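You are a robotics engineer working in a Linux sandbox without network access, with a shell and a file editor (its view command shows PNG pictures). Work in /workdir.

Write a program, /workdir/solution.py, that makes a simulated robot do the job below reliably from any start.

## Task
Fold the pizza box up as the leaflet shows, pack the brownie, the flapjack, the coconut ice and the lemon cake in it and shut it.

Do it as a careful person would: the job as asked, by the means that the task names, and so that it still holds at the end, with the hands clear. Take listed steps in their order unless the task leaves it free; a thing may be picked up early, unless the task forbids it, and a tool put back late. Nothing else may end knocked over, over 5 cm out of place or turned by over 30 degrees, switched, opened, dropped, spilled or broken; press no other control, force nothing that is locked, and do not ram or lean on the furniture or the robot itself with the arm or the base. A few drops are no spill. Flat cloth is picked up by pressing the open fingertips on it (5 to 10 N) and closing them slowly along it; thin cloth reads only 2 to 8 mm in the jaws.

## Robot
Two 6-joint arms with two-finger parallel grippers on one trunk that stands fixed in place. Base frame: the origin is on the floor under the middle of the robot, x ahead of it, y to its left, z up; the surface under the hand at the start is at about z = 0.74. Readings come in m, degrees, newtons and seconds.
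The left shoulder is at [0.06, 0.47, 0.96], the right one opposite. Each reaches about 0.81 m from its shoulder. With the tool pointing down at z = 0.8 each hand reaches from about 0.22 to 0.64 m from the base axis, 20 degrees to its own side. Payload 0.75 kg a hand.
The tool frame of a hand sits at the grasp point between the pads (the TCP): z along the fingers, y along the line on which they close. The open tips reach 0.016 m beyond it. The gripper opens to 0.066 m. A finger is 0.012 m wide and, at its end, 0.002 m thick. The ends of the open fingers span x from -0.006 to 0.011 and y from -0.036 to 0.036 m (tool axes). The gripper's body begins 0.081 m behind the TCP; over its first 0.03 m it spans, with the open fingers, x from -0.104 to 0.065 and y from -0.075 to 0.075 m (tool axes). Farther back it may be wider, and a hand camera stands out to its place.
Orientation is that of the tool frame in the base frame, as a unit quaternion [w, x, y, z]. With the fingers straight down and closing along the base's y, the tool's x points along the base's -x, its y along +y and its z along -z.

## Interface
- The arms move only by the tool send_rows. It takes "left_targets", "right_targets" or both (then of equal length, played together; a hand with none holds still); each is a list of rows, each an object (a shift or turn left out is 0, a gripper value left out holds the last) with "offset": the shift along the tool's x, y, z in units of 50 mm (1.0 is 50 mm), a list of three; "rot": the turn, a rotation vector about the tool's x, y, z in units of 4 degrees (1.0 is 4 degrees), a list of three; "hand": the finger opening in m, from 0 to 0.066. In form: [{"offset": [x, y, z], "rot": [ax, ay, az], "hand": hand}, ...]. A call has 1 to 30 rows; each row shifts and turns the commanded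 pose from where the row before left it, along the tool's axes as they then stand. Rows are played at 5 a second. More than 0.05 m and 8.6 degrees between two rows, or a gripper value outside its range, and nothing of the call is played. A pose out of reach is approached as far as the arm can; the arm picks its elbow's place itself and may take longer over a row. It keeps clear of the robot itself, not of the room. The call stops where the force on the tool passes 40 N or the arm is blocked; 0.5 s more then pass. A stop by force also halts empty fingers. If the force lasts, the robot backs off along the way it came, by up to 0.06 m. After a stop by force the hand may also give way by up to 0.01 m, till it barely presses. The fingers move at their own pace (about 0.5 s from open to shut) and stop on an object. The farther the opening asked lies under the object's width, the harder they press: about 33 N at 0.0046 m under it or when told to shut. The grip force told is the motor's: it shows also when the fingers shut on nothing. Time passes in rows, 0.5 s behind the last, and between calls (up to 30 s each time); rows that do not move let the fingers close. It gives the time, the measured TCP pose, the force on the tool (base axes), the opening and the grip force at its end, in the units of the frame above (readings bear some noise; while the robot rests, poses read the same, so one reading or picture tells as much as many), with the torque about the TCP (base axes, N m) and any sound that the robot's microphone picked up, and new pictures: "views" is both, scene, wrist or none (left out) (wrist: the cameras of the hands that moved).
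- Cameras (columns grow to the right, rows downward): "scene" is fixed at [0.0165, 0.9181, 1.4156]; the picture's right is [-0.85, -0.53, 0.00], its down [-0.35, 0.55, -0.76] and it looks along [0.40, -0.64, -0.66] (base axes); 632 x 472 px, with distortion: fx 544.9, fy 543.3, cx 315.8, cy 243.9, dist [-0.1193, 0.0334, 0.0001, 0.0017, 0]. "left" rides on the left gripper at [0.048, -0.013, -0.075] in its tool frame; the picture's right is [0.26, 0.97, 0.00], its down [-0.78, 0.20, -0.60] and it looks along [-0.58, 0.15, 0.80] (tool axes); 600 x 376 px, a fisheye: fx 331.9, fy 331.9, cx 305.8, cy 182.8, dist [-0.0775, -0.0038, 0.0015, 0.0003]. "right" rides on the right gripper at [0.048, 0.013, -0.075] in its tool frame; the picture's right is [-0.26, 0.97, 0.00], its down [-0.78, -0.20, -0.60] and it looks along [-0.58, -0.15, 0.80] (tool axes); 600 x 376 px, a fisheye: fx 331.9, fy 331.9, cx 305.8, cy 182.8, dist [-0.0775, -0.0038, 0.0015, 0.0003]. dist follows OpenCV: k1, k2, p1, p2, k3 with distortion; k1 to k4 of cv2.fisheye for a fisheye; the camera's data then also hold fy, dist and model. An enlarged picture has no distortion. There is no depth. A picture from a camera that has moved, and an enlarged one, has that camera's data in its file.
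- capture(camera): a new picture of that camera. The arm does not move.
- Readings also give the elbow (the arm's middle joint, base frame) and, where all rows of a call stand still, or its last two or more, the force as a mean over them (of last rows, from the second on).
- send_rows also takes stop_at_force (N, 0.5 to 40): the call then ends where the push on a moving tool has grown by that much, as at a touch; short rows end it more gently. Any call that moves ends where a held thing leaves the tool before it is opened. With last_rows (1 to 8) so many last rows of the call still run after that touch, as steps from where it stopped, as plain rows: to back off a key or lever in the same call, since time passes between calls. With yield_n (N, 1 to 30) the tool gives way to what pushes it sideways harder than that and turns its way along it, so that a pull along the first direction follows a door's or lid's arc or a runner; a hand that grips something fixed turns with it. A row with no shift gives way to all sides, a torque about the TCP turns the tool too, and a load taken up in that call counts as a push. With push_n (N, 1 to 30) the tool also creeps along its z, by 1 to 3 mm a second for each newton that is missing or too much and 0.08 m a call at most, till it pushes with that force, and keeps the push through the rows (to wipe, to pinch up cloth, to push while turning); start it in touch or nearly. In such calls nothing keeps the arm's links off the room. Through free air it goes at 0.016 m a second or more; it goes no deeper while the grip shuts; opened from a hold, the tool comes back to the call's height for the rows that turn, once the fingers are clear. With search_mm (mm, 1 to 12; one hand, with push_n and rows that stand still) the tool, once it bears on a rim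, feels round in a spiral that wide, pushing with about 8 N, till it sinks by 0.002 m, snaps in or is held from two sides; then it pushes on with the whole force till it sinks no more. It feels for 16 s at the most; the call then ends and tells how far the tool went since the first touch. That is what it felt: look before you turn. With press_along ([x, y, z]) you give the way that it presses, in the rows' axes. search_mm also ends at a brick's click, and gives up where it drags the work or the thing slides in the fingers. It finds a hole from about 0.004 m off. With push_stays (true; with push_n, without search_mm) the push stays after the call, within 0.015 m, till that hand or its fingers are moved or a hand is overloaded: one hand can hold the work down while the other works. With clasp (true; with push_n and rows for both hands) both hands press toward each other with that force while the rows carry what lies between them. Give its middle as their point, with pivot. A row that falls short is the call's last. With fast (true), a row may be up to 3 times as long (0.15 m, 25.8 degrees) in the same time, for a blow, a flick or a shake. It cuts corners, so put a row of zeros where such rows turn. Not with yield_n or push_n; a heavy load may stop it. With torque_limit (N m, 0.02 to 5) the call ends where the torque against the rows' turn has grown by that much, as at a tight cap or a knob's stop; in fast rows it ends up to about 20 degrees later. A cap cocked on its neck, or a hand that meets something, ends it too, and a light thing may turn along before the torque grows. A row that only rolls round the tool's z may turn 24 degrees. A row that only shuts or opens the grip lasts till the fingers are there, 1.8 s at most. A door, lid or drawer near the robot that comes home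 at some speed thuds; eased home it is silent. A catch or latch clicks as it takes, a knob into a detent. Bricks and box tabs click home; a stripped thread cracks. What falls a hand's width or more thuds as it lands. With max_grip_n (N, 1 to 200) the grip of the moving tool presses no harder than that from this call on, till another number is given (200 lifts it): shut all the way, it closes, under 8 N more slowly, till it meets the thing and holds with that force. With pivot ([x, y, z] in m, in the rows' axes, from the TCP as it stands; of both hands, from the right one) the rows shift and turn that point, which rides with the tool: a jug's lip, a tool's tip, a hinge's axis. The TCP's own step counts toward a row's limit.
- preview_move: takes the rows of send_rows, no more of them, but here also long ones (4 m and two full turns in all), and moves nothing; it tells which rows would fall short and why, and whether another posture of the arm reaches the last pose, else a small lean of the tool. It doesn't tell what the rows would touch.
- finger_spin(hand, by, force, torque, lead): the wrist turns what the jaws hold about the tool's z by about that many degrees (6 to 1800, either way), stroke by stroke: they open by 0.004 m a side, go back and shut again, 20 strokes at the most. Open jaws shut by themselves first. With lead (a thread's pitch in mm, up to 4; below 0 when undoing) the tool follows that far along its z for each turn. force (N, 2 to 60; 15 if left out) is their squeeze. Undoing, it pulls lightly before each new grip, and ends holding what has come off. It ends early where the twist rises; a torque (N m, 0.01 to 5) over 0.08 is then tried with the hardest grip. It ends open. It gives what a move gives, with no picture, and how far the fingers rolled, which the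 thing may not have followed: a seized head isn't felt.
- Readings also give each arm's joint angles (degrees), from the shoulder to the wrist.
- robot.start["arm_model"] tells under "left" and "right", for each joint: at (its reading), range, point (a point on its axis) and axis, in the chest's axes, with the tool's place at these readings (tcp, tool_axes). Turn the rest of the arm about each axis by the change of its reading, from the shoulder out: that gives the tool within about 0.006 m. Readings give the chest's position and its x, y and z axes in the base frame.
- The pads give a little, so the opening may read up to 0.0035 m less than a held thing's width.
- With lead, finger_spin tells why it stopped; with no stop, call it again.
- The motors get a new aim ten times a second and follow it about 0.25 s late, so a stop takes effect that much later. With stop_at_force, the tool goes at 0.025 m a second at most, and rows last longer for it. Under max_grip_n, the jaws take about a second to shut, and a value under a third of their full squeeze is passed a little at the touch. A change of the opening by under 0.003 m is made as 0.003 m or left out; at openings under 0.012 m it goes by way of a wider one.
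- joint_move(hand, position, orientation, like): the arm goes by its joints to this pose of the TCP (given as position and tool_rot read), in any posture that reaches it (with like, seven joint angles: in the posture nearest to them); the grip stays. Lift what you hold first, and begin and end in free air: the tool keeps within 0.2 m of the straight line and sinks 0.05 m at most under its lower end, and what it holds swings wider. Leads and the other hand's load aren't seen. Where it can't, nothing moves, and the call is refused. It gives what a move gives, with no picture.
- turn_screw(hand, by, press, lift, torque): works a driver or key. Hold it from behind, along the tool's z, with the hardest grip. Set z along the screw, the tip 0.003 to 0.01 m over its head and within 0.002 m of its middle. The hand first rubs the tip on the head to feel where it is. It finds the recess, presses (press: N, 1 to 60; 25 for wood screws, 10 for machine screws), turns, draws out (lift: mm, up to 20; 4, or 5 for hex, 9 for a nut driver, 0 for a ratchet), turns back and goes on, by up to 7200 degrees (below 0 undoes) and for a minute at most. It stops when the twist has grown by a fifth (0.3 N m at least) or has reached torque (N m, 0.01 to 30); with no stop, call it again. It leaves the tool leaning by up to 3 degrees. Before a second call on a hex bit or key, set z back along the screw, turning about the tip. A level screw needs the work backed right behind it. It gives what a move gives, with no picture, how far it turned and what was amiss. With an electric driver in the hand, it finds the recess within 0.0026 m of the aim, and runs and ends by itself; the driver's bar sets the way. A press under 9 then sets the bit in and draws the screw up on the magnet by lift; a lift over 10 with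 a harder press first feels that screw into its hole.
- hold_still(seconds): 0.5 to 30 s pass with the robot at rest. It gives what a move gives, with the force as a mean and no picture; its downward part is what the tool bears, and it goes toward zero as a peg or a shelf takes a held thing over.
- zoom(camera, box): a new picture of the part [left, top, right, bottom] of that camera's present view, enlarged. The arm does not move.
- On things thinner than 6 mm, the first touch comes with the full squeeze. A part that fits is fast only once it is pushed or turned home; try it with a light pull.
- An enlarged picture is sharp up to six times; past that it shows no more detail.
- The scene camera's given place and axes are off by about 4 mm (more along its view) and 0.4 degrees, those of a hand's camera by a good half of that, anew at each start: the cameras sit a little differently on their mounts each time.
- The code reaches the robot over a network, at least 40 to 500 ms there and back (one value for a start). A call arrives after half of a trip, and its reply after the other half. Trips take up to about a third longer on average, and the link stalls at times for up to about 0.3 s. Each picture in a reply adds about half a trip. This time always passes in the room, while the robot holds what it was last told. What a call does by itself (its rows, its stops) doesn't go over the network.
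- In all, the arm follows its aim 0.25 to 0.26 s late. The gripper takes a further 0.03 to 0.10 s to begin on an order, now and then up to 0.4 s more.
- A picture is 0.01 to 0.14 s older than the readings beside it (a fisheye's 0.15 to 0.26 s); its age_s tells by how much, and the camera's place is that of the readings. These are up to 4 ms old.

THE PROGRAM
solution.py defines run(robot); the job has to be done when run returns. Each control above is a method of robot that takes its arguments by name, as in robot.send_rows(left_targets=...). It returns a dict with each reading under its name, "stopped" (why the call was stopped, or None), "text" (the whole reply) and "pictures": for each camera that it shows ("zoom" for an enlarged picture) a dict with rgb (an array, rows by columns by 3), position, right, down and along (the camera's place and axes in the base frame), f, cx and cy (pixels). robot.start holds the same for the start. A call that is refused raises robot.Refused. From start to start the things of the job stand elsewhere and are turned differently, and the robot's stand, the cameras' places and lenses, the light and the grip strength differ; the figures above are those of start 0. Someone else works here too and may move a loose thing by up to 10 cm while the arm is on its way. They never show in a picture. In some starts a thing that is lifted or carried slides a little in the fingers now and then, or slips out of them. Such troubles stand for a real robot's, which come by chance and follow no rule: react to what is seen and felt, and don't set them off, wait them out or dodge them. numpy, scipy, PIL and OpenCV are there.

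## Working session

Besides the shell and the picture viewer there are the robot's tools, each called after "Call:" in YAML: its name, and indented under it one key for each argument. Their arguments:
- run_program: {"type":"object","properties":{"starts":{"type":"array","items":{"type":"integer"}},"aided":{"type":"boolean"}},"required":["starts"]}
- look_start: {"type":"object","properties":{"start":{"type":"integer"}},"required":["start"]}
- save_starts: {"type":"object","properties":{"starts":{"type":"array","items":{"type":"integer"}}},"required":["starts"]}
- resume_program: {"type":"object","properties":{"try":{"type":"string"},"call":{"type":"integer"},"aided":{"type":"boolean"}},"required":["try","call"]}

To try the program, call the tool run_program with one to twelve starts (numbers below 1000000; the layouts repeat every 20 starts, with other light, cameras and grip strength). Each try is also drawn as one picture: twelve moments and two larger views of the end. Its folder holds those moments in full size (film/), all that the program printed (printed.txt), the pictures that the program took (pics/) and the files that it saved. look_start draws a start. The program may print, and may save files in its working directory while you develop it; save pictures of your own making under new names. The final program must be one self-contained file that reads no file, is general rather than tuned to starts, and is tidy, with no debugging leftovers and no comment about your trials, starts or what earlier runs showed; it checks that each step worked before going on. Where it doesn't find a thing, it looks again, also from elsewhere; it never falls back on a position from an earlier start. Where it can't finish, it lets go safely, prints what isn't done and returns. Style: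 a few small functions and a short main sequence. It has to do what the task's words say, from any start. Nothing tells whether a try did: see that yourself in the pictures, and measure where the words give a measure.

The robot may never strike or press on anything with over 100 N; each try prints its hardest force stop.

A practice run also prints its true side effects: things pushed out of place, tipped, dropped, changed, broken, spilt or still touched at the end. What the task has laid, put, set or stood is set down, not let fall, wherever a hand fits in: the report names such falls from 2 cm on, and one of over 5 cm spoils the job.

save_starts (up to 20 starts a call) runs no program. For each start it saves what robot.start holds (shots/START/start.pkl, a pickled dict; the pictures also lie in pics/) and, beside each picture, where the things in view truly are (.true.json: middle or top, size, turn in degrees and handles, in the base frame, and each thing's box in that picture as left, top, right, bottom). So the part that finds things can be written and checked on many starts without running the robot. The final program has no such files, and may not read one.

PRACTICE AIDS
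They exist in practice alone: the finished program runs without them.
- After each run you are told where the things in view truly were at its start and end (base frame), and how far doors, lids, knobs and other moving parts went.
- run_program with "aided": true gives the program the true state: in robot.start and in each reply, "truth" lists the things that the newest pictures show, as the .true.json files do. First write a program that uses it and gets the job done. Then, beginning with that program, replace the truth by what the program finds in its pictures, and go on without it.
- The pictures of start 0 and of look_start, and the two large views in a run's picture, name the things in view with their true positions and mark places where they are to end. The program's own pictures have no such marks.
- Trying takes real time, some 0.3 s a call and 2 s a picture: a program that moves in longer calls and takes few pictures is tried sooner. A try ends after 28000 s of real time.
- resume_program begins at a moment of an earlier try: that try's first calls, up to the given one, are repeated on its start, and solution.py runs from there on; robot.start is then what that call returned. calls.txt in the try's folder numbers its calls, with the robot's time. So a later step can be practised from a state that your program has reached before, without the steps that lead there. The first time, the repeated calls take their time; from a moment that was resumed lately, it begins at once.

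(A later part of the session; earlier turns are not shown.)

Call:
run_program:
  starts: [118,103,109,111,112,104,106,114,100,101,108,115]
  aided: true

```text
start 118: the program ran to its end; ended at 125 s after 75 calls; force stops 0; side effects: none; picture: runs/069_start118/film.png
truly, at the start (base frame, m): pizza box middle [0.392, 0.191, 0.741], turned 3.0 degrees; brownie middle [0.499, -0.299, 0.759], turned -117.0 degrees; pizza box inside top [0.391, 0.193, 0.743], turned 3.0 degrees; flapjack middle [0.537, -0.222, 0.759], turned -115.0 degrees; coconut ice middle [0.41, -0.255, 0.759], turned -113.0 degrees; lemon cake middle [0.448, -0.178, 0.759], turned -116.0 degrees; square cake slab middle [0.473, -0.238, 0.744], turned -116.0 degrees; pizza box left front ear middle [0.285, 0.069, 0.741], turned to -0.0 degrees (shut 90.0, open 0.0); pizza box wall top middle [0.398, 0.045, 0.741], turned to -0.0 degrees (shut 90.0, open 0.0); pizza box front wall middle [0.397, 0.074, 0.741], turned to -0.0 degrees (shut 90.0, open 0.0); pizza box inner wall middle [0.399, 0.017, 0.741], turned to 0.0 degrees (shut 90.0, open 0.0); pizza box left side middle [0.28, 0.186, 0.741], turned to 0.0 degrees (shut 90.0, open 0.0); pizza box right front ear middle [0.509, 0.079, 0.741], turned to -0.0 degrees (shut 90.0, open 0.0); pizza box left back ear middle [0.274, 0.303, 0.741], turned to 0.0 degrees (shut 90.0, open 0.0); pizza box right side middle [0.504, 0.196, 0.741], turned to 0.0 degrees (shut 90.0, open 0.0); pizza box back wall middle [0.386, 0.308, 0.741], turned to -0.0 degrees (shut 90.0, open 0.0)
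truly, at the end (base frame, m): pizza box middle [0.392, 0.191, 0.741], turned 3.0 degrees; brownie middle [0.499, -0.299, 0.759], turned -117.0 degrees; flapjack middle [0.537, -0.222, 0.759], turned -115.0 degrees; pizza box left lid wing middle [0.279, 0.419, 0.741], turned to 0.0 degrees (shut 90.0, open 0.0); pizza box lid middle [0.381, 0.42, 0.741], turned to 0.0 degrees (shut 90.0, open 0.0); pizza box left back ear middle [0.274, 0.303, 0.741], turned to 0.0 degrees (shut 90.0, open 0.0); pizza box back wall middle [0.386, 0.308, 0.741], turned to -0.0 degrees (shut 90.0, open 0.0); pizza box lid flap middle [0.376, 0.527, 0.741], turned to 0.0 degrees (shut 90.0, open 0.0); square cake slab middle [0.473, -0.238, 0.744], turned -116.0 degrees; pizza box right lid wing middle [0.483, 0.428, 0.741], turned to 0.0 degrees (shut 90.0, open 0.0); pizza box left side middle [0.28, 0.186, 0.741], turned to 0.0 degrees (shut 90.0, open 0.0); pizza box right back ear middle [0.498, 0.313, 0.741], turned to 0.0 degrees (shut 90.0, open 0.0); pizza box right side middle [0.504, 0.196, 0.741], turned to 0.0 degrees (shut 90.0, open 0.0); pizza box left front ear middle [0.285, 0.069, 0.741], turned to -0.0 degrees (shut 90.0, open 0.0); feeding bottle middle [0.54, -0.73, 0.793], turned -90.0 degrees
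truly, parts that move: pizza box left front ear turns from 90 (shut) to 0 (open) degrees: -0 at the start, -0 to -0 on the way, -0 at the end; pizza box wall top turns from 90 (shut) to 0 (open) degrees: -0 at the start, -0 to -0 on the way, -0 at the end; pizza box front wall turns from 90 (shut) to 0 (open) degrees: -0 at the start, -0 to -0 on the way, -0 at the end; pizza box inner wall turns from 90 (shut) to 0 (open) degrees: 0 at the start, 0 to 0 on the way, 0 at the end; pizza box left side turns from 90 (shut) to 0 (open) degrees: 0 at the start, 0 to 0 on the way, 0 at the end; pizza box right front ear turns from 90 (shut) to 0 (open) degrees: -0 at the start, -0 to -0 on the way, -0 at the end; pizza box left back ear turns from 90 (shut) to 0 (open) degrees: 0 at the start, 0 to 0 on the way, 0 at the end; pizza box right side turns from 90 (shut) to 0 (open) degrees: 0 at the start, 0 to 0 on the way, 0 at the end

start 103: the program ran to its end; ended at 118 s after 73 calls; force stops 0; side effects: none; picture: runs/069_start103/film.png
truly, at the start (base frame, m): pizza box middle [0.483, 0.297, 0.741], turned 21.0 degrees; brownie middle [0.426, -0.059, 0.759], turned 72.0 degrees; pizza box inside top [0.482, 0.298, 0.743], turned 21.0 degrees; flapjack middle [0.399, -0.14, 0.759], turned 73.0 degrees; coconut ice middle [0.521, -0.089, 0.759], turned 76.0 degrees; lemon cake middle [0.495, -0.171, 0.759], turned 72.0 degrees; square cake slab middle [0.46, -0.115, 0.744], turned 72.0 degrees; pizza box left front ear middle [0.419, 0.147, 0.741], turned to -0.0 degrees (shut 90.0, open 0.0); pizza box left side middle [0.378, 0.257, 0.741], turned to 0.0 degrees (shut 90.0, open 0.0); pizza box left back ear middle [0.337, 0.367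, 0.741], turned to 0.0 degrees (shut 90.0, open 0.0); pizza box front wall middle [0.524, 0.187, 0.741], turned to -0.0 degrees (shut 90.0, open 0.0); pizza box wall top middle [0.534, 0.16, 0.741], turned to -0.0 degrees (shut 90.0, open 0.0); pizza box inner wall middle [0.544, 0.133, 0.741], turned to 0.0 degrees (shut 90.0, open 0.0); pizza box back wall middle [0.442, 0.407, 0.741], turned to -0.0 degrees (shut 90.0, open 0.0)
truly, at the end (base frame, m): pizza box middle [0.483, 0.297, 0.741], turned 21.0 degrees; brownie middle [0.426, -0.059, 0.759], turned 72.0 degrees; pizza box inside top [0.482, 0.298, 0.743], turned 21.0 degrees; flapjack middle [0.399, -0.14, 0.759], turned 73.0 degrees; lemon cake middle [0.495, -0.171, 0.759], turned 72.0 degrees; pizza box left back ear middle [0.337, 0.367, 0.741], turned to 0.0 degrees (shut 90.0, open 0.0); pizza box left lid wing middle [0.306, 0.479, 0.741], turned to 0.0 degrees (shut 90.0, open 0.0); pizza box lid middle [0.403, 0.511, 0.741], turned to 0.0 degrees (shut 90.0, open 0.0); pizza box back wall middle [0.442, 0.407, 0.741], turned to -0.0 degrees (shut 90.0, open 0.0); pizza box left side middle [0.378, 0.257, 0.741], turned to 0.0 degrees (shut 90.0, open 0.0); pizza box lid flap middle [0.365, 0.612, 0.741], turned to 0.0 degrees (shut 90.0, open 0.0); feeding bottle middle [0.54, -0.58, 0.793], turned -90.0 degrees; pizza box right lid wing middle [0.497, 0.55, 0.741], turned to 0.0 degrees (shut 90.0, open 0.0); pizza box right back ear middle [0.547, 0.445, 0.741], turned to 0.0 degrees (shut 90.0, open 0.0); pizza box left front ear middle [0.419, 0.147, 0.741], turned to -0.0 degrees (shut 90.0, open 0.0); square cake slab middle [0.46, -0.115, 0.744], turned 72.0 degrees
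truly, parts that move: pizza box left front ear turns from 90 (shut) to 0 (open) degrees: -0 at the start, -0 to -0 on the way, -0 at the end; pizza box left side turns from 90 (shut) to 0 (open) degrees: 0 at the start, 0 to 0 on the way, 0 at the end; pizza box left back ear turns from 90 (shut) to 0 (open) degrees: 0 at the start, 0 to 0 on the way, 0 at the end; pizza box front wall turns from 90 (shut) to 0 (open) degrees: -0 at the start, -0 to -0 on the way, -0 at the end; pizza box wall top turns from 90 (shut) to 0 (open) degrees: -0 at the start, -0 to -0 on the way, -0 at the end; pizza box inner wall turns from 90 (shut) to 0 (open) degrees: 0 at the start, 0 to 0 on the way, 0 at the end; pizza box back wall turns from 90 (shut) to 0 (open) degrees: -0 at the start, -0 to -0 on the way, -0 at the end; pizza box left lid wing turns from 90 (shut) to 0 (open) degrees: 0 at the start, 0 to 0 on the way, 0 at the end

start 109: the program ran to its end; ended at 1411 s after 885 calls; force stops 1, the hardest at 40 N; side effects: none; picture: runs/069_start109/film.png
truly, at the start (base frame, m): pizza box middle [0.35, 0.13, 0.741], turned -1.0 degrees; brownie middle [0.331, -0.233, 0.759], turned 129.0 degrees; pizza box inside top [0.35, 0.132, 0.743], turned -1.0 degrees; flapjack middle [0.386, -0.299, 0.759], turned 130.0 degrees; coconut ice middle [0.408, -0.169, 0.759], turned 133.0 degrees; lemon cake middle [0.463, -0.236, 0.759], turned 130.0 degrees; square cake slab middle [0.397, -0.234, 0.744], turned 129.0 degrees; pizza box left front ear middle [0.235, 0.015, 0.741], turned to -0.0 degrees (shut 90.0, open 0.0); pizza box front wall middle [0.347, 0.013, 0.741], turned to -0.0 degrees (shut 90.0, open 0.0); pizza box left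 side middle [0.237, 0.133, 0.741], turned to 0.0 degrees (shut 90.0, open 0.0); pizza box wall top middle [0.346, -0.016, 0.741], turned to -0.0 degrees (shut 90.0, open 0.0); pizza box inner wall middle [0.346, -0.044, 0.741], turned to 0.0 degrees (shut 90.0, open 0.0); pizza box right front ear middle [0.459, 0.01, 0.741], turned to -0.0 degrees (shut 90.0, open 0.0); pizza box right side middle [0.462, 0.128, 0.741], turned to 0.0 degrees (shut 90.0, open 0.0); pizza box left back ear middle [0.24, 0.249, 0.741], turned to 0.0 degrees (shut 90.0, open 0.0); pizza box back wall middle [0.352, 0.247, 0.741], turned to -0.0 degrees (shut 90.0, open 0.0)
truly, at the end (base frame, m): pizza box middle [0.315, 0.02, 0.741], turned -8.0 degrees; brownie middle [0.331, -0.233, 0.759], turned 129.0 degrees; pizza box inside top [0.315, 0.022, 0.743], turned -8.0 degrees; flapjack middle [0.386, -0.299, 0.759], turned 130.0 degrees; coconut ice middle [0.408, -0.169, 0.759], turned 133.0 degrees; lemon cake middle [0.463, -0.236, 0.759], turned 130.0 degrees; pizza box right side middle [0.401, 0.008, 0.767], turned to 88.9 degrees (shut 90.0, open 0.0); pizza box right back ear middle [0.385, 0.096, 0.768], turned to 97.1 degrees (shut 90.0, open 0.0); pizza box wall top middle [0.303, -0.067, 0.793], turned to 77.2 degrees (shut 90.0, open 0.0); pizza box inner wall middle [0.303, -0.063, 0.769], turned to 101.8 degrees (shut 90.0, open 0.0); pizza box front wall middle [0.302, -0.07, 0.767], turned to 89.6 degrees (shut 90.0, open 0.0); pizza box back wall middle [0.33, 0.131, 0.757], turned to 37.7 degrees (shut 90.0, open 0.0); pizza box right lid wing middle [0.424, 0.199, 0.843], turned to 85.5 degrees (shut 90.0, open 0.0); pizza box left back ear middle [0.268,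 0.113, 0.768], turned to 96.8 degrees (shut 90.0, open 0.0); pizza box left front ear middle [0.245, -0.059, 0.768], turned to 89.7 degrees (shut 90.0, open 0.0); pizza box left side middle [0.229, 0.032, 0.767], turned to 88.5 degrees (shut 90.0, open 0.0)
truly, parts that move: pizza box left front ear turns from 90 (shut) to 0 (open) degrees: -0 at the start, -4 to 141.4 on the way, 89.7 at the end; pizza box front wall turns from 90 (shut) to 0 (open) degrees: -0 at the start, -1.1 to 94 on the way, 89.6 at the end; pizza box left side turns from 90 (shut) to 0 (open) degrees: 0 at the start, 0 to 135.2 on the way, 88.5 at the end; pizza box wall top turns from 90 (shut) to 0 (open) degrees: -0 at the start, -0.2 to 79.5 on the way, 77.2 at the end; pizza box inner wall turns from 90 (shut) to 0 (open) degrees: 0 at the start, -0.4 to 146.2 on the way, 101.8 at the end; pizza box right front ear turns from 90 (shut) to 0 (open) degrees: -0 at the start, -8.6 to 141.1 on the way, 89.6 at the end; pizza box right side turns from 90 (shut) to 0 (open) degrees: 0 at the start, 0 to 138.8 on the way, 88.9 at the end; pizza box left back ear turns from 90 (shut) to 0 (open) degrees: 0 at the start, -4 to 163.3 on the way, 96.8 at the end

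start 111: the program ran to its end; ended at 1764 s after 1023 calls; force stops 0; side effects: none; picture: runs/069_start111/film.png
truly, at the start (base frame, m): pizza box middle [0.268, 0.173, 0.741], turned 6.0 degrees; brownie middle [0.41, -0.233, 0.759], turned -35.0 degrees; pizza box inside top [0.268, 0.174, 0.743], turned 6.0 degrees; flapjack middle [0.34, -0.184, 0.759], turned -34.0 degrees; coconut ice middle [0.353, -0.315, 0.759], turned -31.0 degrees; lemon cake middle [0.283, -0.266, 0.759], turned -35.0 degrees; pizza box right front ear middle [0.391, 0.067, 0.741], turned to -0.0 degrees (shut 90.0, open 0.0); pizza box inner wall middle [0.285, -0.001, 0.741], turned to -0.0 degrees (shut 90.0, open 0.0); pizza box wall top middle [0.282, 0.027, 0.741], turned to -0.0 degrees (shut 90.0, open 0.0); pizza box front wall middle [0.279, 0.056, 0.741], turned to -0.0 degrees (shut 90.0, open 0.0); square cake slab middle [0.347, -0.25, 0.744], turned -35.0 degrees; pizza box right side middle [0.38, 0.184, 0.741], turned to 0.0 degrees (shut 90.0, open 0.0); pizza box left front ear middle [0.168, 0.045, 0.741], turned to -0.0 degrees (shut 90.0, open 0.0); pizza box left side middle [0.156, 0.162, 0.741], turned to 0.0 degrees (shut 90.0, open 0.0); leaflet middle [0.645, 0.146, 0.873], turned -86.0 degrees; pizza box right back ear middle [0.368, 0.3, 0.741], turned to 0.0 degrees (shut 90.0, open 0.0)
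truly, at the end (base frame, m): pizza box middle [0.286, 0.024, 0.741], turned -9.0 degrees; pizza box inside top [0.286, 0.026, 0.743], turned -9.0 degrees; square cake slab middle [0.346, -0.25, 0.744], turned -35.0 degrees; pizza box wall top middle [0.272, -0.063, 0.793], turned to 76.3 degrees (shut 90.0, open 0.0); pizza box back wall middle [0.299, 0.116, 0.767], turned to 88.1 degrees (shut 90.0, open 0.0); pizza box front wall middle [0.272, -0.066, 0.767], turned to 89.6 degrees (shut 90.0, open 0.0); feeding bottle middle [0.44, -0.73, 0.793], turned -90.0 degrees; pizza box inner wall middle [0.273, -0.06, 0.769], turned to 102.7 degrees (shut 90.0, open 0.0); pizza box lid flap middle [0.274, -0.055, 0.766], turned to 86.1 degrees (shut 90.0, open 0.0); pizza box lid middle [0.287, 0.031, 0.79], turned to 93.7 degrees (shut 90.0, open 0.0)
truly, parts that move: pizza box right front ear turns from 90 (shut) to 0 (open) degrees: -0 at the start, -2.4 to 140.8 on the way, 89.6 at the end; pizza box inner wall turns from 90 (shut) to 0 (open) degrees: -0 at the start, -0 to 148 on the way, 102.7 at the end; pizza box wall top turns from 90 (shut) to 0 (open) degrees: -0 at the start, -0.6 to 79.8 on the way, 76.3 at the end; pizza box front wall turns from 90 (shut) to 0 (open) degrees: -0 at the start, -1.4 to 92.4 on the way, 89.6 at the end; pizza box right side turns from 90 (shut) to 0 (open) degrees: 0 at the start, 0 to 135.6 on the way, 89.6 at the end; pizza box left front ear turns from 90 (shut) to 0 (open) degrees: -0 at the start, -2.8 to 140.6 on the way, 89.6 at the end; pizza box left side turns from 90 (shut) to 0 (open) degrees: 0 at the start, 0 to 133.1 on the way, 89.6 at the end; pizza box right back ear turns from 90 (shut) to 0 (open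) degrees: 0 at the start, -2.4 to 163.3 on the way, 92.1 at the end

start 112: the program ran to its end; ended at 1372 s after 909 calls; force stops 0; side effects: none; picture: runs/069_start112/film.png
truly, at the start (base frame, m): pizza box middle [0.294, 0.282, 0.741], turned 30.0 degrees; brownie middle [0.269, -0.095, 0.759], turned 129.0 degrees; pizza box inside top [0.293, 0.284, 0.743], turned 30.0 degrees; flapjack middle [0.324, -0.161, 0.759], turned 131.0 degrees; coconut ice middle [0.346, -0.031, 0.759], turned 133.0 degrees; lemon cake middle [0.401, -0.097, 0.759], turned 130.0 degrees; square cake slab middle [0.335, -0.096, 0.744], turned 130.0 degrees; pizza box front wall middle [0.353, 0.181, 0.741], turned to -0.0 degrees (shut 90.0, open 0.0); pizza box wall top middle [0.367, 0.156, 0.741], turned to -0.0 degrees (shut 90.0, open 0.0); pizza box inner wall middle [0.381, 0.131, 0.741], turned to -0.0 degrees (shut 90.0, open 0.0); pizza box right front ear middle [0.45, 0.237, 0.741], turned to -0.0 degrees (shut 90.0, open 0.0); pizza box left front ear middle [0.256, 0.124, 0.741], turned to -0.0 degrees (shut 90.0, open 0.0); pizza box right side middle [0.39, 0.339, 0.741], turned to -0.0 degrees (shut 90.0, open 0.0); pizza box left side middle [0.197, 0.226, 0.741], turned to 0.0 degrees (shut 90.0, open 0.0); pizza box back wall middle [0.235, 0.383, 0.741], turned to -0.0 degrees (shut 90.0, open 0.0); pizza box right back ear middle [0.332, 0.439, 0.741], turned to 0.0 degrees (shut 90.0, open 0.0)
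truly, at the end (base frame, m): pizza box middle [0.29, 0.107, 0.741], turned 9.0 degrees; brownie middle [0.318, 0.149, 0.754], turned -81.0 degrees; pizza box inside top [0.29, 0.108, 0.743], turned 9.0 degrees; flapjack middle [0.25, 0.136, 0.754], turned 98.0 degrees; coconut ice middle [0.347, -0.036, 0.759], turned 132.0 degrees; lemon cake middle [0.401, -0.103, 0.759], turned 129.0 degrees; pizza box left back ear middle [0.219, 0.182, 0.768], turned to 96.6 degrees (shut 90.0, open 0.0); pizza box left side middle [0.204, 0.094, 0.767], turned to 88.6 degrees (shut 90.0, open 0.0); pizza box back wall middle [0.273, 0.217, 0.757], turned to 37.7 degrees (shut 90.0, open 0.0); pizza box lid flap middle [0.249, 0.374, 0.898], turned to 52.8 degrees (shut 90.0, open 0.0); pizza box right back ear middle [0.335, 0.199, 0.767], turned to 97.1 degrees (shut 90.0, open 0.0); pizza box wall top middle [0.303, 0.019, 0.793], turned to 77.6 degrees (shut 90.0, open 0.0); pizza box inner wall middle [0.302, 0.023, 0.769], turned to 101.4 degrees (shut 90.0, open 0.0); pizza box right side middle [0.376, 0.12, 0.767], turned to 89.0 degrees (shut 90.0, open 0.0); pizza box left front ear middle [0.246, 0.011, 0.768], turned to 89.6 degrees (shut 90.0, open 0.0); pizza box front wall middle [0.304, 0.016, 0.767], turned to 89.6 degrees (shut 90.0, open 0.0)
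truly, parts that move: pizza box front wall turns from 90 (shut) to 0 (open) degrees: -0 at the start, -1.9 to 94.3 on the way, 89.6 at the end; pizza box wall top turns from 90 (shut) to 0 (open) degrees: -0 at the start, -0.3 to 80.2 on the way, 77.6 at the end; pizza box inner wall turns from 90 (shut) to 0 (open) degrees: -0 at the start, -0.2 to 145.2 on the way, 101.4 at the end; pizza box right front ear turns from 90 (shut) to 0 (open) degrees: -0 at the start, -2.1 to 141.2 on the way, 89.6 at the end; pizza box left front ear turns from 90 (shut) to 0 (open) degrees: -0 at the start, -2.7 to 141.7 on the way, 89.6 at the end; pizza box right side turns from 90 (shut) to 0 (open) degrees: -0 at the start, -0 to 132.7 on the way, 89 at the end; pizza box left side turns from 90 (shut) to 0 (open) degrees: 0 at the start, 0 to 134.8 on the way, 88.6 at the end; pizza box back wall turns from 90 (shut) to 0 (open) degrees: -0 at the start, -1.3 to 38.2 on the way, 37.7 at the end

start 104: the program ran to its end; ended at 1506 s after 1007 calls; force stops 0; side effects: pz lemon is still touched; picture: runs/069_start104/film.png
truly, at the start (base frame, m): pizza box middle [0.412, 0.158, 0.741], turned -8.0 degrees; brownie middle [0.534, -0.253, 0.759], turned -173.0 degrees; pizza box inside top [0.412, 0.159, 0.743], turned -8.0 degrees; flapjack middle [0.619, -0.242, 0.759], turned -172.0 degrees; coconut ice middle [0.522, -0.154, 0.759], turned -170.0 degrees; lemon cake middle [0.607, -0.143, 0.759], turned -173.0 degrees; pizza box front wall middle [0.395, 0.042, 0.741], turned to -0.0 degrees (shut 90.0, open 0.0); pizza box wall top middle [0.391, 0.013, 0.741], turned to -0.0 degrees (shut 90.0, open 0.0); pizza box left front ear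 middle [0.284, 0.057, 0.741], turned to -0.0 degrees (shut 90.0, open 0.0); pizza box inner wall middle [0.387, -0.015, 0.741], turned to 0.0 degrees (shut 90.0, open 0.0); pizza box left side middle [0.301, 0.174, 0.741], turned to 0.0 degrees (shut 90.0, open 0.0); pizza box right front ear middle [0.506, 0.025, 0.741], turned to -0.0 degrees (shut 90.0, open 0.0); square cake slab middle [0.57, -0.198, 0.744], turned -173.0 degrees; pizza box right side middle [0.523, 0.142, 0.741], turned to 0.0 degrees (shut 90.0, open 0.0); pizza box back wall middle [0.429, 0.274, 0.741], turned to -0.0 degrees (shut 90.0, open 0.0); pizza box left back ear middle [0.318, 0.289, 0.741], turned to 0.0 degrees (shut 90.0, open 0.0)
truly, at the end (base frame, m): pizza box middle [0.339, 0.025, 0.741], turned 2.0 degrees; brownie middle [0.374, 0.064, 0.754], turned -178.0 degrees; pizza box inside top [0.339, 0.026, 0.743], turned 2.0 degrees; flapjack middle [0.307, 0.062, 0.754], turned -88.0 degrees; coconut ice middle [0.375, 0.003, 0.754], turned -178.0 degrees; lemon cake middle [0.607, -0.143, 0.758], turned -173.0 degrees; square cake slab middle [0.57, -0.198, 0.744], turned -173.0 degrees; pizza box lid flap middle [0.329, 0.295, 0.898], turned to 52.8 degrees (shut 90.0, open 0.0); pizza box right side middle [0.426, 0.028, 0.767], turned to 88.6 degrees (shut 90.0, open 0.0); pizza box front wall middle [0.342, -0.067, 0.767], turned to 89.6 degrees (shut 90.0, open 0.0); pizza box wall top middle [0.342, -0.064, 0.793], turned to 77.9 degrees (shut 90.0, open 0.0); pizza box left lid wing middle [0.248, 0.214, 0.843], turned to 83.8 degrees (shut 90.0, open 0.0); pizza box inner wall middle [0.342, -0.06, 0.769], turned to 101.1 degrees (shut 90.0, open 0.0); pizza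 box lid middle [0.332, 0.226, 0.825], turned to -0.6 degrees (shut 90.0, open 0.0); loaf tin middle [0.855, -0.275, 0.775], turned -94.0 degrees; pizza box right lid wing middle [0.413, 0.22, 0.843], turned to 91.4 degrees (shut 90.0, open 0.0)
truly, parts that move: pizza box front wall turns from 90 (shut) to 0 (open) degrees: -0 at the start, -1.5 to 94.5 on the way, 89.6 at the end; pizza box wall top turns from 90 (shut) to 0 (open) degrees: -0 at the start, -0.2 to 80.3 on the way, 77.9 at the end; pizza box left front ear turns from 90 (shut) to 0 (open) degrees: -0 at the start, -5 to 141.5 on the way, 89.6 at the end; pizza box inner wall turns from 90 (shut) to 0 (open) degrees: 0 at the start, -0.3 to 149 on the way, 101.1 at the end; pizza box left side turns from 90 (shut) to 0 (open) degrees: 0 at the start, 0 to 137 on the way, 89.7 at the end; pizza box right front ear turns from 90 (shut) to 0 (open) degrees: -0 at the start, -3.8 to 140.4 on the way, 89.6 at the end; pizza box right side turns from 90 (shut) to 0 (open) degrees: 0 at the start, 0 to 135.1 on the way, 88.6 at the end; pizza box back wall turns from 90 (shut) to 0 (open) degrees: -0 at the start, -1.8 to 37.9 on the way, 37.6 at the end

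start 106: the program ran to its end; ended at 1587 s after 1036 calls; force stops 0; side effects: none; picture: runs/069_start106/film.png
truly, at the start (base frame, m): pizza box middle [0.29, 0.121, 0.741], turned -19.0 degrees; brownie middle [0.414, -0.094, 0.759], turned 24.0 degrees; pizza box inside top [0.29, 0.122, 0.743], turned -19.0 degrees; flapjack middle [0.336, -0.13, 0.759], turned 26.0 degrees; coconut ice middle [0.456, -0.185, 0.759], turned 28.0 degrees; lemon cake middle [0.378, -0.221, 0.759], turned 25.0 degrees; pizza box right side middle [0.396, 0.085, 0.741], turned to 0.0 degrees (shut 90.0, open 0.0); pizza box right front ear middle [0.358, -0.026, 0.741], turned to -0.0 degrees (shut 90.0, open 0.0); pizza box front wall middle [0.252, 0.01, 0.741], turned to -0.0 degrees (shut 90.0, open 0.0); pizza box wall top middle [0.243, -0.018, 0.741], turned to -0.0 degrees (shut 90.0, open 0.0); square cake slab middle [0.396, -0.157, 0.744], turned 25.0 degrees; pizza box inner wall middle [0.234, -0.045, 0.741], turned to 0.0 degrees (shut 90.0, open 0.0); pizza box right back ear middle [0.433, 0.196, 0.741], turned to 0.0 degrees (shut 90.0, open 0.0); pizza box back wall middle [0.327, 0.232, 0.741], turned to -0.0 degrees (shut 90.0, open 0.0); pizza box left side middle [0.183, 0.156, 0.741], turned to 0.0 degrees (shut 90.0, open 0.0); pizza box left front ear middle [0.146, 0.045, 0.741], turned to -0.0 degrees (shut 90.0, open 0.0)
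truly, at the end (base frame, m): pizza box middle [0.28, 0.025, 0.741], turned 2.0 degrees; pizza box inside top [0.28, 0.026, 0.743], turned 2.0 degrees; square cake slab middle [0.397, -0.158, 0.744], turned 24.0 degrees; feeding bottle middle [0.44, -0.68, 0.793], turned -90.0 degrees; pizza box wall top middle [0.283, -0.064, 0.793], turned to 75.7 degrees (shut 90.0, open 0.0); pizza box back wall middle [0.278, 0.117, 0.767], turned to 87.7 degrees (shut 90.0, open 0.0); pizza box front wall middle [0.283, -0.067, 0.767], turned to 89.6 degrees (shut 90.0, open 0.0); pizza box inner wall middle [0.283, -0.06, 0.769], turned to 103.2 degrees (shut 90.0, open 0.0); feeding bottle middle [0.44, -0.77, 0.793], turned -110.0 degrees; pizza box lid middle [0.28, 0.032, 0.789], turned to 94.5 degrees (shut 90.0, open 0.0)
truly, parts that move: pizza box right side turns from 90 (shut) to 0 (open) degrees: 0 at the start, 0 to 135.1 on the way, 89.6 at the end; pizza box right front ear turns from 90 (shut) to 0 (open) degrees: -0 at the start, -3.9 to 139.6 on the way, 89.6 at the end; pizza box front wall turns from 90 (shut) to 0 (open) degrees: -0 at the start, -1.4 to 90.5 on the way, 89.6 at the end; pizza box wall top turns from 90 (shut) to 0 (open) degrees: -0 at the start, -0.2 to 79.7 on the way, 75.7 at the end; pizza box inner wall turns from 90 (shut) to 0 (open) degrees: 0 at the start, -0.1 to 147.6 on the way, 103.2 at the end; pizza box right back ear turns from 90 (shut) to 0 (open) degrees: 0 at the start, -2.5 to 162.9 on the way, 89.9 at the end; pizza box back wall turns from 90 (shut) to 0 (open) degrees: -0 at the start, -0.9 to 90.7 on the way, 87.7 at the end; pizza box left side turns from 90 (shut) to 0 (open) degrees: 0 at the start, 0 to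 146.8 on the way, 89.7 at the end

start 114: the program ran to its end; ended at 1839 s after 1113 calls; force stops 0; side effects: none; picture: runs/069_start114/film.png
truly, at the start (base frame, m): pizza box middle [0.38, 0.279, 0.741], turned 8.0 degrees; brownie middle [0.574, -0.059, 0.759], turned -20.0 degrees; pizza box inside top [0.38, 0.281, 0.743], turned 8.0 degrees; flapjack middle [0.493, -0.029, 0.759], turned -19.0 degrees; coconut ice middle [0.54, -0.153, 0.759], turned -16.0 degrees; lemon cake middle [0.459, -0.123, 0.759], turned -20.0 degrees; pizza box front wall middle [0.397, 0.163, 0.741], turned to -0.0 degrees (shut 90.0, open 0.0); pizza box wall top middle [0.401, 0.135, 0.741], turned to -0.0 degrees (shut 90.0, open 0.0); pizza box inner wall middle [0.405, 0.106, 0.741], turned to 0.0 degrees (shut 90.0, open 0.0); pizza box left front ear middle [0.286, 0.147, 0.741], turned to -0.0 degrees (shut 90.0, open 0.0); pizza box left side middle [0.269, 0.263, 0.741], turned to 0.0 degrees (shut 90.0, open 0.0); pizza box right front ear middle [0.508, 0.179, 0.741], turned to -0.0 degrees (shut 90.0, open 0.0); feeding bottle middle [0.49, -0.72, 0.793], turned -110.0 degrees; feeding bottle middle [0.49, -0.63, 0.793], turned -90.0 degrees; pizza box right side middle [0.491, 0.295, 0.741], turned to 0.0 degrees (shut 90.0, open 0.0); feeding bottle middle [0.49, -0.81, 0.793], turned -70.0 degrees
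truly, at the end (base frame, m): pizza box middle [0.308, 0.064, 0.741], turned -9.0 degrees; pizza box inside top [0.308, 0.065, 0.743], turned -9.0 degrees; feeding bottle middle [0.49, -0.63, 0.793], turned -90.0 degrees; pizza box back wall middle [0.322, 0.155, 0.767], turned to 87.7 degrees (shut 90.0, open 0.0); feeding bottle middle [0.49, -0.72, 0.793], turned -110.0 degrees; pizza box wall top middle [0.294, -0.024, 0.793], turned to 76.6 degrees (shut 90.0, open 0.0); pizza box lid middle [0.309, 0.07, 0.789], turned to 94.5 degrees (shut 90.0, open 0.0); leaflet middle [0.655, 0.358, 0.873], turned -94.0 degrees; pizza box left lid wing middle [0.227, 0.08, 0.769], turned to 88.0 degrees (shut 90.0, open 0.0); pizza box front wall middle [0.294, -0.027, 0.767], turned to 89.7 degrees (shut 90.0, open 0.0); pizza box left side middle [0.222, 0.077, 0.767], turned to 89.7 degrees (shut 90.0, open 0.0); pizza box inner wall middle [0.295, -0.021, 0.769], turned to 103.7 degrees (shut 90.0, open 0.0); pizza box lid flap middle [0.295, -0.016, 0.765], turned to 83.8 degrees (shut 90.0, open 0.0)
truly, parts that move: pizza box front wall turns from 90 (shut) to 0 (open) degrees: -0 at the start, -2 to 95.2 on the way, 89.7 at the end; pizza box wall top turns from 90 (shut) to 0 (open) degrees: -0 at the start, -0.2 to 80.8 on the way, 76.6 at the end; pizza box inner wall turns from 90 (shut) to 0 (open) degrees: 0 at the start, 0 to 145.2 on the way, 103.7 at the end; pizza box left front ear turns from 90 (shut) to 0 (open) degrees: -0 at the start, -0.6 to 142.5 on the way, 89.6 at the end; pizza box left side turns from 90 (shut) to 0 (open) degrees: 0 at the start, 0 to 132.6 on the way, 89.7 at the end; pizza box right front ear turns from 90 (shut) to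 0 (open) degrees: -0 at the start, -5.2 to 140.8 on the way, 89.6 at the end; pizza box right side turns from 90 (shut) to 0 (open) degrees: 0 at the start, 0 to 137.1 on the way, 89.7 at the end; pizza box back wall turns from 90 (shut) to 0 (open) degrees: -0 at the start, -0.6 to 90.7 on the way, 87.7 at the end

start 100: the program ran to its end; ended at 1814 s after 1025 calls; force stops 0; side effects: none; picture: runs/069_start100/film.png
truly, at the start (base frame, m): pizza box middle [0.404, 0.283, 0.741], turned -12.0 degrees; brownie middle [0.478, -0.174, 0.759], turned -91.0 degrees; pizza box inside top [0.404, 0.285, 0.743], turned -12.0 degrees; flapjack middle [0.479, -0.088, 0.759], turned -89.0 degrees; coconut ice middle [0.378, -0.174, 0.759], turned -87.0 degrees; lemon cake middle [0.379, -0.088, 0.759], turned -90.0 degrees; square cake slab middle [0.428, -0.131, 0.744], turned -90.0 degrees; pizza box left side middle [0.294, 0.306, 0.741], turned to 0.0 degrees (shut 90.0, open 0.0); pizza box front wall middle [0.38, 0.168, 0.741], turned to -0.0 degrees (shut 90.0, open 0.0); pizza box left front ear middle [0.27, 0.191, 0.741], turned to -0.0 degrees (shut 90.0, open 0.0); pizza box wall top middle [0.374, 0.14, 0.741], turned to -0.0 degrees (shut 90.0, open 0.0); pizza box inner wall middle [0.368, 0.112, 0.741], turned to 0.0 degrees (shut 90.0, open 0.0); pizza box right side middle [0.514, 0.261, 0.741], turned to 0.0 degrees (shut 90.0, open 0.0); pizza box right front ear middle [0.49, 0.146, 0.741], turned to -0.0 degrees (shut 90.0, open 0.0); pizza box back wall middle [0.428, 0.398, 0.741], turned to -0.0 degrees (shut 90.0, open 0.0); pizza box left back ear middle [0.318, 0.42, 0.741], turned to 0.0 degrees (shut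 90.0, open 0.0)
truly, at the end (base frame, m): pizza box middle [0.307, 0.043, 0.741], turned 2.0 degrees; pizza box inside top [0.307, 0.045, 0.743], turned 2.0 degrees; feeding bottle middle [0.49, -0.63, 0.793], turned -90.0 degrees; pizza box back wall middle [0.304, 0.136, 0.767], turned to 87.9 degrees (shut 90.0, open 0.0); square cake slab middle [0.428, -0.132, 0.744], turned -90.0 degrees; pizza box wall top middle [0.311, -0.045, 0.793], turned to 76.0 degrees (shut 90.0, open 0.0); feeding bottle middle [0.49, -0.72, 0.793], turned -110.0 degrees; pizza box front wall middle [0.311, -0.048, 0.767], turned to 89.6 degrees (shut 90.0, open 0.0); pizza box inner wall middle [0.31, -0.041, 0.769], turned to 103.0 degrees (shut 90.0, open 0.0); pizza box lid flap middle [0.31, -0.037, 0.765], turned to 85.6 degrees (shut 90.0, open 0.0); pizza box lid middle [0.307, 0.05, 0.789], turned to 94.3 degrees (shut 90.0, open 0.0)
truly, parts that move: pizza box left side turns from 90 (shut) to 0 (open) degrees: 0 at the start, 0 to 138.8 on the way, 89.7 at the end; pizza box front wall turns from 90 (shut) to 0 (open) degrees: -0 at the start, -3.5 to 94.3 on the way, 89.6 at the end; pizza box left front ear turns from 90 (shut) to 0 (open) degrees: -0 at the start, -8 to 141.5 on the way, 89.6 at the end; pizza box wall top turns from 90 (shut) to 0 (open) degrees: -0 at the start, -0.3 to 80.1 on the way, 76 at the end; pizza box inner wall turns from 90 (shut) to 0 (open) degrees: 0 at the start, -0.3 to 147 on the way, 103 at the end; pizza box right side turns from 90 (shut) to 0 (open) degrees: 0 at the start, 0 to 139.5 on the way, 89.7 at the end; pizza box right front ear turns from 90 (shut) to 0 (open) degrees: -0 at the start, -10.1 to 139.6 on the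 way, 89.6 at the end; pizza box back wall turns from 90 (shut) to 0 (open) degrees: -0 at the start, -0.5 to 90.7 on the way, 87.9 at the end

start 101: the program ran to its end; ended at 1738 s after 1161 calls; force stops 0; side effects: none; picture: runs/069_start101/film.png
truly, at the start (base frame, m): pizza box middle [0.352, 0.281, 0.741], turned -17.0 degrees; brownie middle [0.522, -0.01, 0.759], turned 0.0 degrees; pizza box inside top [0.353, 0.283, 0.743], turned -17.0 degrees; flapjack middle [0.436, -0.011, 0.759], turned 2.0 degrees; coconut ice middle [0.523, -0.11, 0.759], turned 4.0 degrees; lemon cake middle [0.437, -0.111, 0.759], turned 1.0 degrees; square cake slab middle [0.48, -0.061, 0.744], turned 1.0 degrees; pizza box back wall middle [0.386, 0.393, 0.741], turned to -0.0 degrees (shut 90.0, open 0.0); pizza box right back ear middle [0.493, 0.361, 0.741], turned to 0.0 degrees (shut 90.0, open 0.0); pizza box right side middle [0.46, 0.249, 0.741], turned to 0.0 degrees (shut 90.0, open 0.0); pizza box inner wall middle [0.302, 0.114, 0.741], turned to 0.0 degrees (shut 90.0, open 0.0); pizza box wall top middle [0.31, 0.141, 0.741], turned to -0.0 degrees (shut 90.0, open 0.0); pizza box right front ear middle [0.426, 0.136, 0.741], turned to -0.0 degrees (shut 90.0, open 0.0); leaflet middle [0.671, 0.273, 0.873], turned -89.0 degrees; pizza box lid middle [0.418, 0.501, 0.741], turned to 0.0 degrees (shut 90.0, open 0.0); pizza box right lid wing middle [0.517, 0.475, 0.741], turned to 0.0 degrees (shut 90.0, open 0.0)
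truly, at the end (base frame, m): pizza box middle [0.287, 0.035, 0.741], turned -7.0 degrees; pizza box inside top [0.287, 0.036, 0.743], turned -7.0 degrees; feeding bottle middle [0.44, -0.58, 0.793], turned -90.0 degrees; feeding bottle middle [0.44, -0.67, 0.793], turned -110.0 degrees; pizza box back wall middle [0.299, 0.126, 0.767], turned to 87.8 degrees (shut 90.0, open 0.0); pizza box wall top middle [0.276, -0.053, 0.793], turned to 76.3 degrees (shut 90.0, open 0.0); pizza box front wall middle [0.275, -0.056, 0.767], turned to 89.6 degrees (shut 90.0, open 0.0); pizza box inner wall middle [0.276, -0.049, 0.769], turned to 102.7 degrees (shut 90.0, open 0.0); pizza box lid flap middle [0.277, -0.045, 0.765], turned to 85.4 degrees (shut 90.0, open 0.0); feeding bottle middle [0.44, -0.76, 0.793], turned -70.0 degrees; square cake slab middle [0.473, -0.085, 0.744], turned 10.0 degrees; pizza box lid middle [0.288, 0.041, 0.789], turned to 94.4 degrees (shut 90.0, open 0.0)
truly, parts that move: pizza box back wall turns from 90 (shut) to 0 (open) degrees: -0 at the start, -0.8 to 90.7 on the way, 87.8 at the end; pizza box right back ear turns from 90 (shut) to 0 (open) degrees: 0 at the start, -4.2 to 162.8 on the way, 89.9 at the end; pizza box right side turns from 90 (shut) to 0 (open) degrees: 0 at the start, 0 to 136.6 on the way, 89.6 at the end; pizza box inner wall turns from 90 (shut) to 0 (open) degrees: 0 at the start, -0.3 to 149.6 on the way, 102.7 at the end; pizza box wall top turns from 90 (shut) to 0 (open) degrees: -0 at the start, -0.1 to 79.9 on the way, 76.3 at the end; pizza box right front ear turns from 90 (shut) to 0 (open) degrees: -0 at the start, -4.2 to 141.4 on the way, 89.6 at the end; pizza box lid turns from 90 (shut) to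 0 (open) degrees: 0 at the start, -0.1 to 94.4 on the way, 94.4 at the end; pizza box right lid wing turns from 90 (shut) to 0 (open) degrees: 0 at the start, 0 to 156.6 on the way, 88 at the end

start 108: the program ran to its end; ended at 1923 s after 1089 calls; force stops 0; side effects: none; picture: runs/069_start108/film.png
truly, at the start (base frame, m): pizza box middle [0.421, 0.142, 0.741], turned 13.0 degrees; brownie middle [0.452, -0.242, 0.759], turned 157.0 degrees; pizza box inside top [0.421, 0.144, 0.743], turned 13.0 degrees; flapjack middle [0.531, -0.275, 0.759], turned 158.0 degrees; coconut ice middle [0.49, -0.15, 0.759], turned 161.0 degrees; lemon cake middle [0.57, -0.183, 0.759], turned 157.0 degrees; square cake slab middle [0.511, -0.212, 0.744], turned 157.0 degrees; pizza box left side middle [0.312, 0.116, 0.741], turned to 0.0 degrees (shut 90.0, open 0.0); pizza box left front ear middle [0.339, 0.002, 0.741], turned to -0.0 degrees (shut 90.0, open 0.0); pizza box inner wall middle [0.461, -0.028, 0.741], turned to 0.0 degrees (shut 90.0, open 0.0); pizza box left back ear middle [0.286, 0.23, 0.741], turned to 0.0 degrees (shut 90.0, open 0.0); pizza box wall top middle [0.454, 0.0, 0.741], turned to -0.0 degrees (shut 90.0, open 0.0); pizza box front wall middle [0.448, 0.028, 0.741], turned to -0.0 degrees (shut 90.0, open 0.0); pizza box back wall middle [0.395, 0.256, 0.741], turned to -0.0 degrees (shut 90.0, open 0.0); pizza box left lid wing middle [0.269, 0.345, 0.741], turned to 0.0 degrees (shut 90.0, open 0.0); pizza box right side middle [0.531, 0.167, 0.741], turned to 0.0 degrees (shut 90.0, open 0.0)
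truly, at the end (base frame, m): pizza box middle [0.338, 0.018, 0.741], turned 0.0 degrees; pizza box inside top [0.338, 0.02, 0.743], turned 0.0 degrees; square cake slab middle [0.511, -0.212, 0.744], turned 157.0 degrees; pizza box wall top middle [0.338, -0.07, 0.793], turned to 74.1 degrees (shut 90.0, open 0.0); pizza box front wall middle [0.338, -0.073, 0.767], turned to 89.8 degrees (shut 90.0, open 0.0); pizza box inner wall middle [0.338, -0.067, 0.769], turned to 106.1 degrees (shut 90.0, open 0.0); pizza box back wall middle [0.338, 0.111, 0.767], turned to 87.6 degrees (shut 90.0, open 0.0)
truly, parts that move: pizza box left side turns from 90 (shut) to 0 (open) degrees: 0 at the start, 0 to 136.8 on the way, 89.5 at the end; pizza box left front ear turns from 90 (shut) to 0 (open) degrees: -0 at the start, -4.6 to 141.7 on the way, 89.6 at the end; pizza box inner wall turns from 90 (shut) to 0 (open) degrees: 0 at the start, -0.3 to 148.3 on the way, 106.1 at the end; pizza box left back ear turns from 90 (shut) to 0 (open) degrees: 0 at the start, -4.6 to 163.2 on the way, 89.5 at the end; pizza box wall top turns from 90 (shut) to 0 (open) degrees: -0 at the start, -0.2 to 80.1 on the way, 74.1 at the end; pizza box front wall turns from 90 (shut) to 0 (open) degrees: -0 at the start, -1.8 to 93 on the way, 89.8 at the end; pizza box back wall turns from 90 (shut) to 0 (open) degrees: -0 at the start, -0.6 to 90.7 on the way, 87.6 at the end; pizza box left lid wing turns from 90 (shut) to 0 (open) degrees: 0 at the start, 0 to 156.8 on the way, 88.4 at the end

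start 115: the program ran to its end; ended at 1554 s after 1004 calls; force stops 0; side effects: none; picture: runs/069_start115/film.png
truly, at the start (base frame, m): pizza box middle [0.295, 0.323, 0.741], turned -2.0 degrees; brownie middle [0.407, -0.15, 0.759], turned -137.0 degrees; pizza box inside top [0.295, 0.325, 0.743], turned -2.0 degrees; flapjack middle [0.469, -0.091, 0.759], turned -136.0 degrees; coconut ice middle [0.338, -0.077, 0.759], turned -133.0 degrees; lemon cake middle [0.401, -0.018, 0.759], turned -137.0 degrees; square cake slab middle [0.404, -0.084, 0.744], turned -137.0 degrees; pizza box right side middle [0.407, 0.32, 0.741], turned to 0.0 degrees (shut 90.0, open 0.0); pizza box front wall middle [0.292, 0.206, 0.741], turned to -0.0 degrees (shut 90.0, open 0.0); pizza box right front ear middle [0.404, 0.203, 0.741], turned to -0.0 degrees (shut 90.0, open 0.0); pizza box back wall middle [0.298, 0.44, 0.741], turned to -0.0 degrees (shut 90.0, open 0.0); pizza box right back ear middle [0.41, 0.437, 0.741], turned to 0.0 degrees (shut 90.0, open 0.0); pizza box wall top middle [0.291, 0.177, 0.741], turned to -0.0 degrees (shut 90.0, open 0.0); pizza box inner wall middle [0.29, 0.149, 0.741], turned to 0.0 degrees (shut 90.0, open 0.0); pizza box left side middle [0.183, 0.326, 0.741], turned to 0.0 degrees (shut 90.0, open 0.0); leaflet middle [0.628, 0.344, 0.873], turned -98.0 degrees
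truly, at the end (base frame, m): pizza box middle [0.385, 0.14, 0.741], turned -9.0 degrees; brownie middle [0.399, -0.162, 0.759], turned -136.0 degrees; pizza box inside top [0.385, 0.141, 0.743], turned -9.0 degrees; flapjack middle [0.469, -0.091, 0.759], turned -136.0 degrees; coconut ice middle [0.338, -0.077, 0.759], turned -133.0 degrees; lemon cake middle [0.401, -0.018, 0.759], turned -137.0 degrees; pizza box lid flap middle [0.427, 0.404, 0.901], turned to 51.6 degrees (shut 90.0, open 0.0); pizza box left lid wing middle [0.333, 0.341, 0.844], turned to 87.1 degrees (shut 90.0, open 0.0); pizza box lid middle [0.416, 0.337, 0.827], turned to -0.4 degrees (shut 90.0, open 0.0); feeding bottle middle [0.44, -0.58, 0.793], turned -90.0 degrees; pizza box right lid wing middle [0.495, 0.314, 0.845], turned to 91.9 degrees (shut 90.0, open 0.0); pizza box left back ear middle [0.341, 0.233, 0.767], turned to 96.3 degrees (shut 90.0, open 0.0); pizza box back wall middle [0.402, 0.25, 0.757], turned to 38.5 degrees (shut 90.0, open 0.0); feeding bottle middle [0.44, -0.67, 0.793], turned -110.0 degrees; pizza box left side middle [0.299, 0.153, 0.767], turned to 89.2 degrees (shut 90.0, open 0.0); pizza box right back ear middle [0.456, 0.214, 0.768], turned to 96.9 degrees (shut 90.0, open 0.0)
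truly, parts that move: pizza box right side turns from 90 (shut) to 0 (open) degrees: 0 at the start, 0 to 137.5 on the way, 88.6 at the end; pizza box front wall turns from 90 (shut) to 0 (open) degrees: -0 at the start, -1.6 to 90.6 on the way, 89.6 at the end; pizza box right front ear turns from 90 (shut) to 0 (open) degrees: -0 at the start, -6 to 140.3 on the way, 89.6 at the end; pizza box back wall turns from 90 (shut) to 0 (open) degrees: -0 at the start, -0.8 to 38.5 on the way, 38.5 at the end; pizza box right back ear turns from 90 (shut) to 0 (open) degrees: 0 at the start, -6 to 163.6 on the way, 96.9 at the end; pizza box wall top turns from 90 (shut) to 0 (open) degrees: -0 at the start, -0.2 to 79.8 on the way, 77.4 at the end; pizza box inner wall turns from 90 (shut) to 0 (open) degrees: 0 at the start, -0.5 to 147.2 on the way, 101.6 at the end; pizza box left side turns from 90 (shut) to 0 (open) degrees: 0 at the start, 0 to 138.9 on the way, 89.2 at the end
```

```bash
cd /workdir; ./sum.sh 118 103 | cut -c1-400; grep -E "cal|cakes|TROUBLE" runs/069_start1{18,03}/log.txt | cut -c1-250; S=lock_front E=fold_lid ./sum.sh | cut -c1-200 | grep -v "^$" | paste - - | tail -10;  S=pack ./sum.sh 109 112 104 115 | cut -c1-900
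```

```text
#103
 survey: GUARD71 TROUBLE Stopped('the left arm was held up')
#118
 survey: [-0.1  0.4 -0.5] cakes 0.08 -1,1 1,0 -2,5 10,-4 cakes 0.15 -1,1 1,0 0,3 10,-4 cakes 0.13 -1,1 1,0 0,3 10,-4 cakes 0.11 1,1 1,0 0,3 10,-4 TROUBLE Trouble('the cakes are not to be seen clearly')
runs/069_start118/log.txt:  cal 205,166,165,102,114,118,166,143,91,169,143,133,96,154,110 3,2,2,1,2,3,1,2,3,1,1,1,1,2,1 [ 1.   0.  -0.1 -2.7 -0.1 -0.2] [ 0.8  0.3 -0.5 -1.7 -0.  -1.8]
runs/069_start118/log.txt:  cal place [-0.1  0.4 -0.5]
runs/069_start118/log.txt:  cakes 0.08 -1,1 1,0 -2,5 10,-4
runs/069_start118/log.txt:  cakes 0.15 -1,1 1,0 0,3 10,-4
runs/069_start118/log.txt:  cakes 0.13 -1,1 1,0 0,3 10,-4
runs/069_start118/log.txt:  cakes 0.11 1,1 1,0 0,3 10,-4
runs/069_start118/log.txt:TROUBLE Trouble('the cakes are not to be seen clearly') 
runs/069_start103/log.txt:  cal   [0. 0. 0. 0. 0. 0.] [0. 0. 0. 0. 0. 0.]
runs/069_start103/log.txt:TROUBLE Stopped('the left arm was held up') 
#101	 lock_front: > [329,176,25] STOPslip F=90 T=59 I=120 nf=90 FS=88 ff=90 click, click T=78 I=101 @589 TROUBLE Trouble('the lid is not shut')
#103 TROUBLE Stopped('the left arm was held up')	#104
 lock_front: > [349,176,17] F=90 T=55 I=121 nf=90 FS=88 ff=90 click, click T=79 I=100 NS=89 @613 TROUBLE Trouble('the lemon cake is not in the box')	#106
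 lock_front: > [337,163,32] NS=87(-8) [319,187,36] STOPslip F=90 T=50(+7) I=122 nf=90 FS=87 ff=90 click, click T=78 I=101 @591	#108
 lock_front: > [360,179,15] STOPslip STOPslip F=90 T=51(+6) I=122 NS=88 nf=90 ff=90 click, click T=78 I=101 @568 TROUBLE Trouble('the lid is not shut')	#109
 lock_front: > [332,170,23] STOPslip F=90 T=50(+7) I=122 NS=87 nf=90 ff=90 click, click T=78 I=101 @621 TROUBLE Trouble('the brownie is not in the box')	#111
 lock_front: > [335,168,23] [333,182,24] F=90 T=60 I=120 NS=88 nf=90 FS=88 ff=90 click, click T=78 I=101 @580	#112
 lock_front: > [330,169,24] F=90 T=47(+10) I=122 NS=87 nf=90 FS=87 ff=90 click, click T=78 I=101 @559 TROUBLE Trouble('the coconut ice is not in the box')	#114
 lock_front: > [336,154,31] F=90 T=45(+12) I=123 NS=87 nf=90 ff=90 click, click T=79 I=100 FS=89 @574 TROUBLE Trouble('the lid is not shut')	#115
 lock_front: > [324,158,24] STOPslip [308,183,29] F=90 T=58 I=120 nf=90 ff=90 click, click T=78 I=101 FS=89 @630 TROUBLE Trouble('the brownie is not in the box')	#118 TROUBLE Trouble('the cakes are not to be seen clearly')

#104
 pack: > [339,25,2] e-3,5,0 cake brow seen 916 528,-266,19,6 e-6,-13,-1 MOVED brownie [0.374, 0.063, 0.821] [0.374, 0.064, 0.76] -178.0 0 cake brow seen 929 374,57,14,2 e0,-7,0 e-3,5,0 cake flap seen 939 614,-249,19,8 e-5,-7,0 MOVED flapjack [0.307, 0.059, 0.82] [0.307, 0.062, 0.757] -88.0 0 cake flap seen 953 308,57,14,2 e1,-5,0 e-3,5,0 cake coco seen 964 519,-165,19,9 e-3,-11,-1 MOVED coconut ice [0.373, 0.002, 0.819] [0.374, 0.003, 0.757] -178.0 0 cake coco seen 976 374,-4,14,2 e-1,-7,0 cake lemo seen 988 601,-154,19,6 e-6,-11,-1 cake lemo seen 992 604,-157,19,6 e-3,-14,-1 NOREACH NOREACH NOREACH NOREACH NOREACH NOREACH TROUBLE Trouble('the lemon cake is not in the box') NOREACH NOREACH
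#109
 pack: > TROUBLE Trouble('the brownie is not in the box')
#112
 pack: cake brow seen 848 271,-95,19,39 e1,1,0 MOVED brownie [0.39, 0.225, 0.822] [0.391, 0.225, 0.759] -91.0 1 cake brow seen 859 394,223,14,88 e3,-2,0 > MOVED brownie [0.39, 0.225, 0.754] [0.321, 0.149, 0.754] -82.0 0 [292,107,8] > room-11,14 cake flap seen 892 328,-170,19,42 e4,-4,2 cake flap seen 895 328,-169,19,42 e4,-3,2 MOVED flapjack [0.251, 0.137, 0.819] [0.25, 0.136, 0.754] 98.0 0 cake flap seen 909 253,136,14,9 e3,0,1 NOREACH NOREACH NOREACH NOREACH NOREACH NOREACH NOREACH NOREACH NOREACH NOREACH TROUBLE Trouble('the coconut ice is not in the box') NOREACH NOREACH NOREACH NOREACH
#115
 pack: room-17,18 cake brow seen 907 418,-149,19,44 e11,1,0 MOVED brownie [0.406, -0.152, 0.781] [0.405, -0.152, 0.763] -137.0 0 room-17,18 cake brow seen 928 417,-151,19,44 e12,1,0 MOVED brownie [0.404, -0.154, 0.782] [0.404, -0.154, 0.763] -137.0 1 room-17,18 cake brow seen 949 415,-154,19,44 e11,1,0 MOVED brownie [0.403, -0.157, 0.78] [0.402, -0.157, 0.76] -137.0 0 room-17,18 cake brow seen 970 414,-157,19,44 e12,1,0 MOVED brownie [0.401, -0.16, 0.78] [0.401, -0.16, 0.762] -137.0 0 room-17,18 cake brow seen 991 412,-159,19,44 e11,1,0 MOVED brownie [0.398, -0.162, 0.779] [0.398, -0.162, 0.759] -136.0 0 TROUBLE Trouble('the brownie is not in the box')
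```

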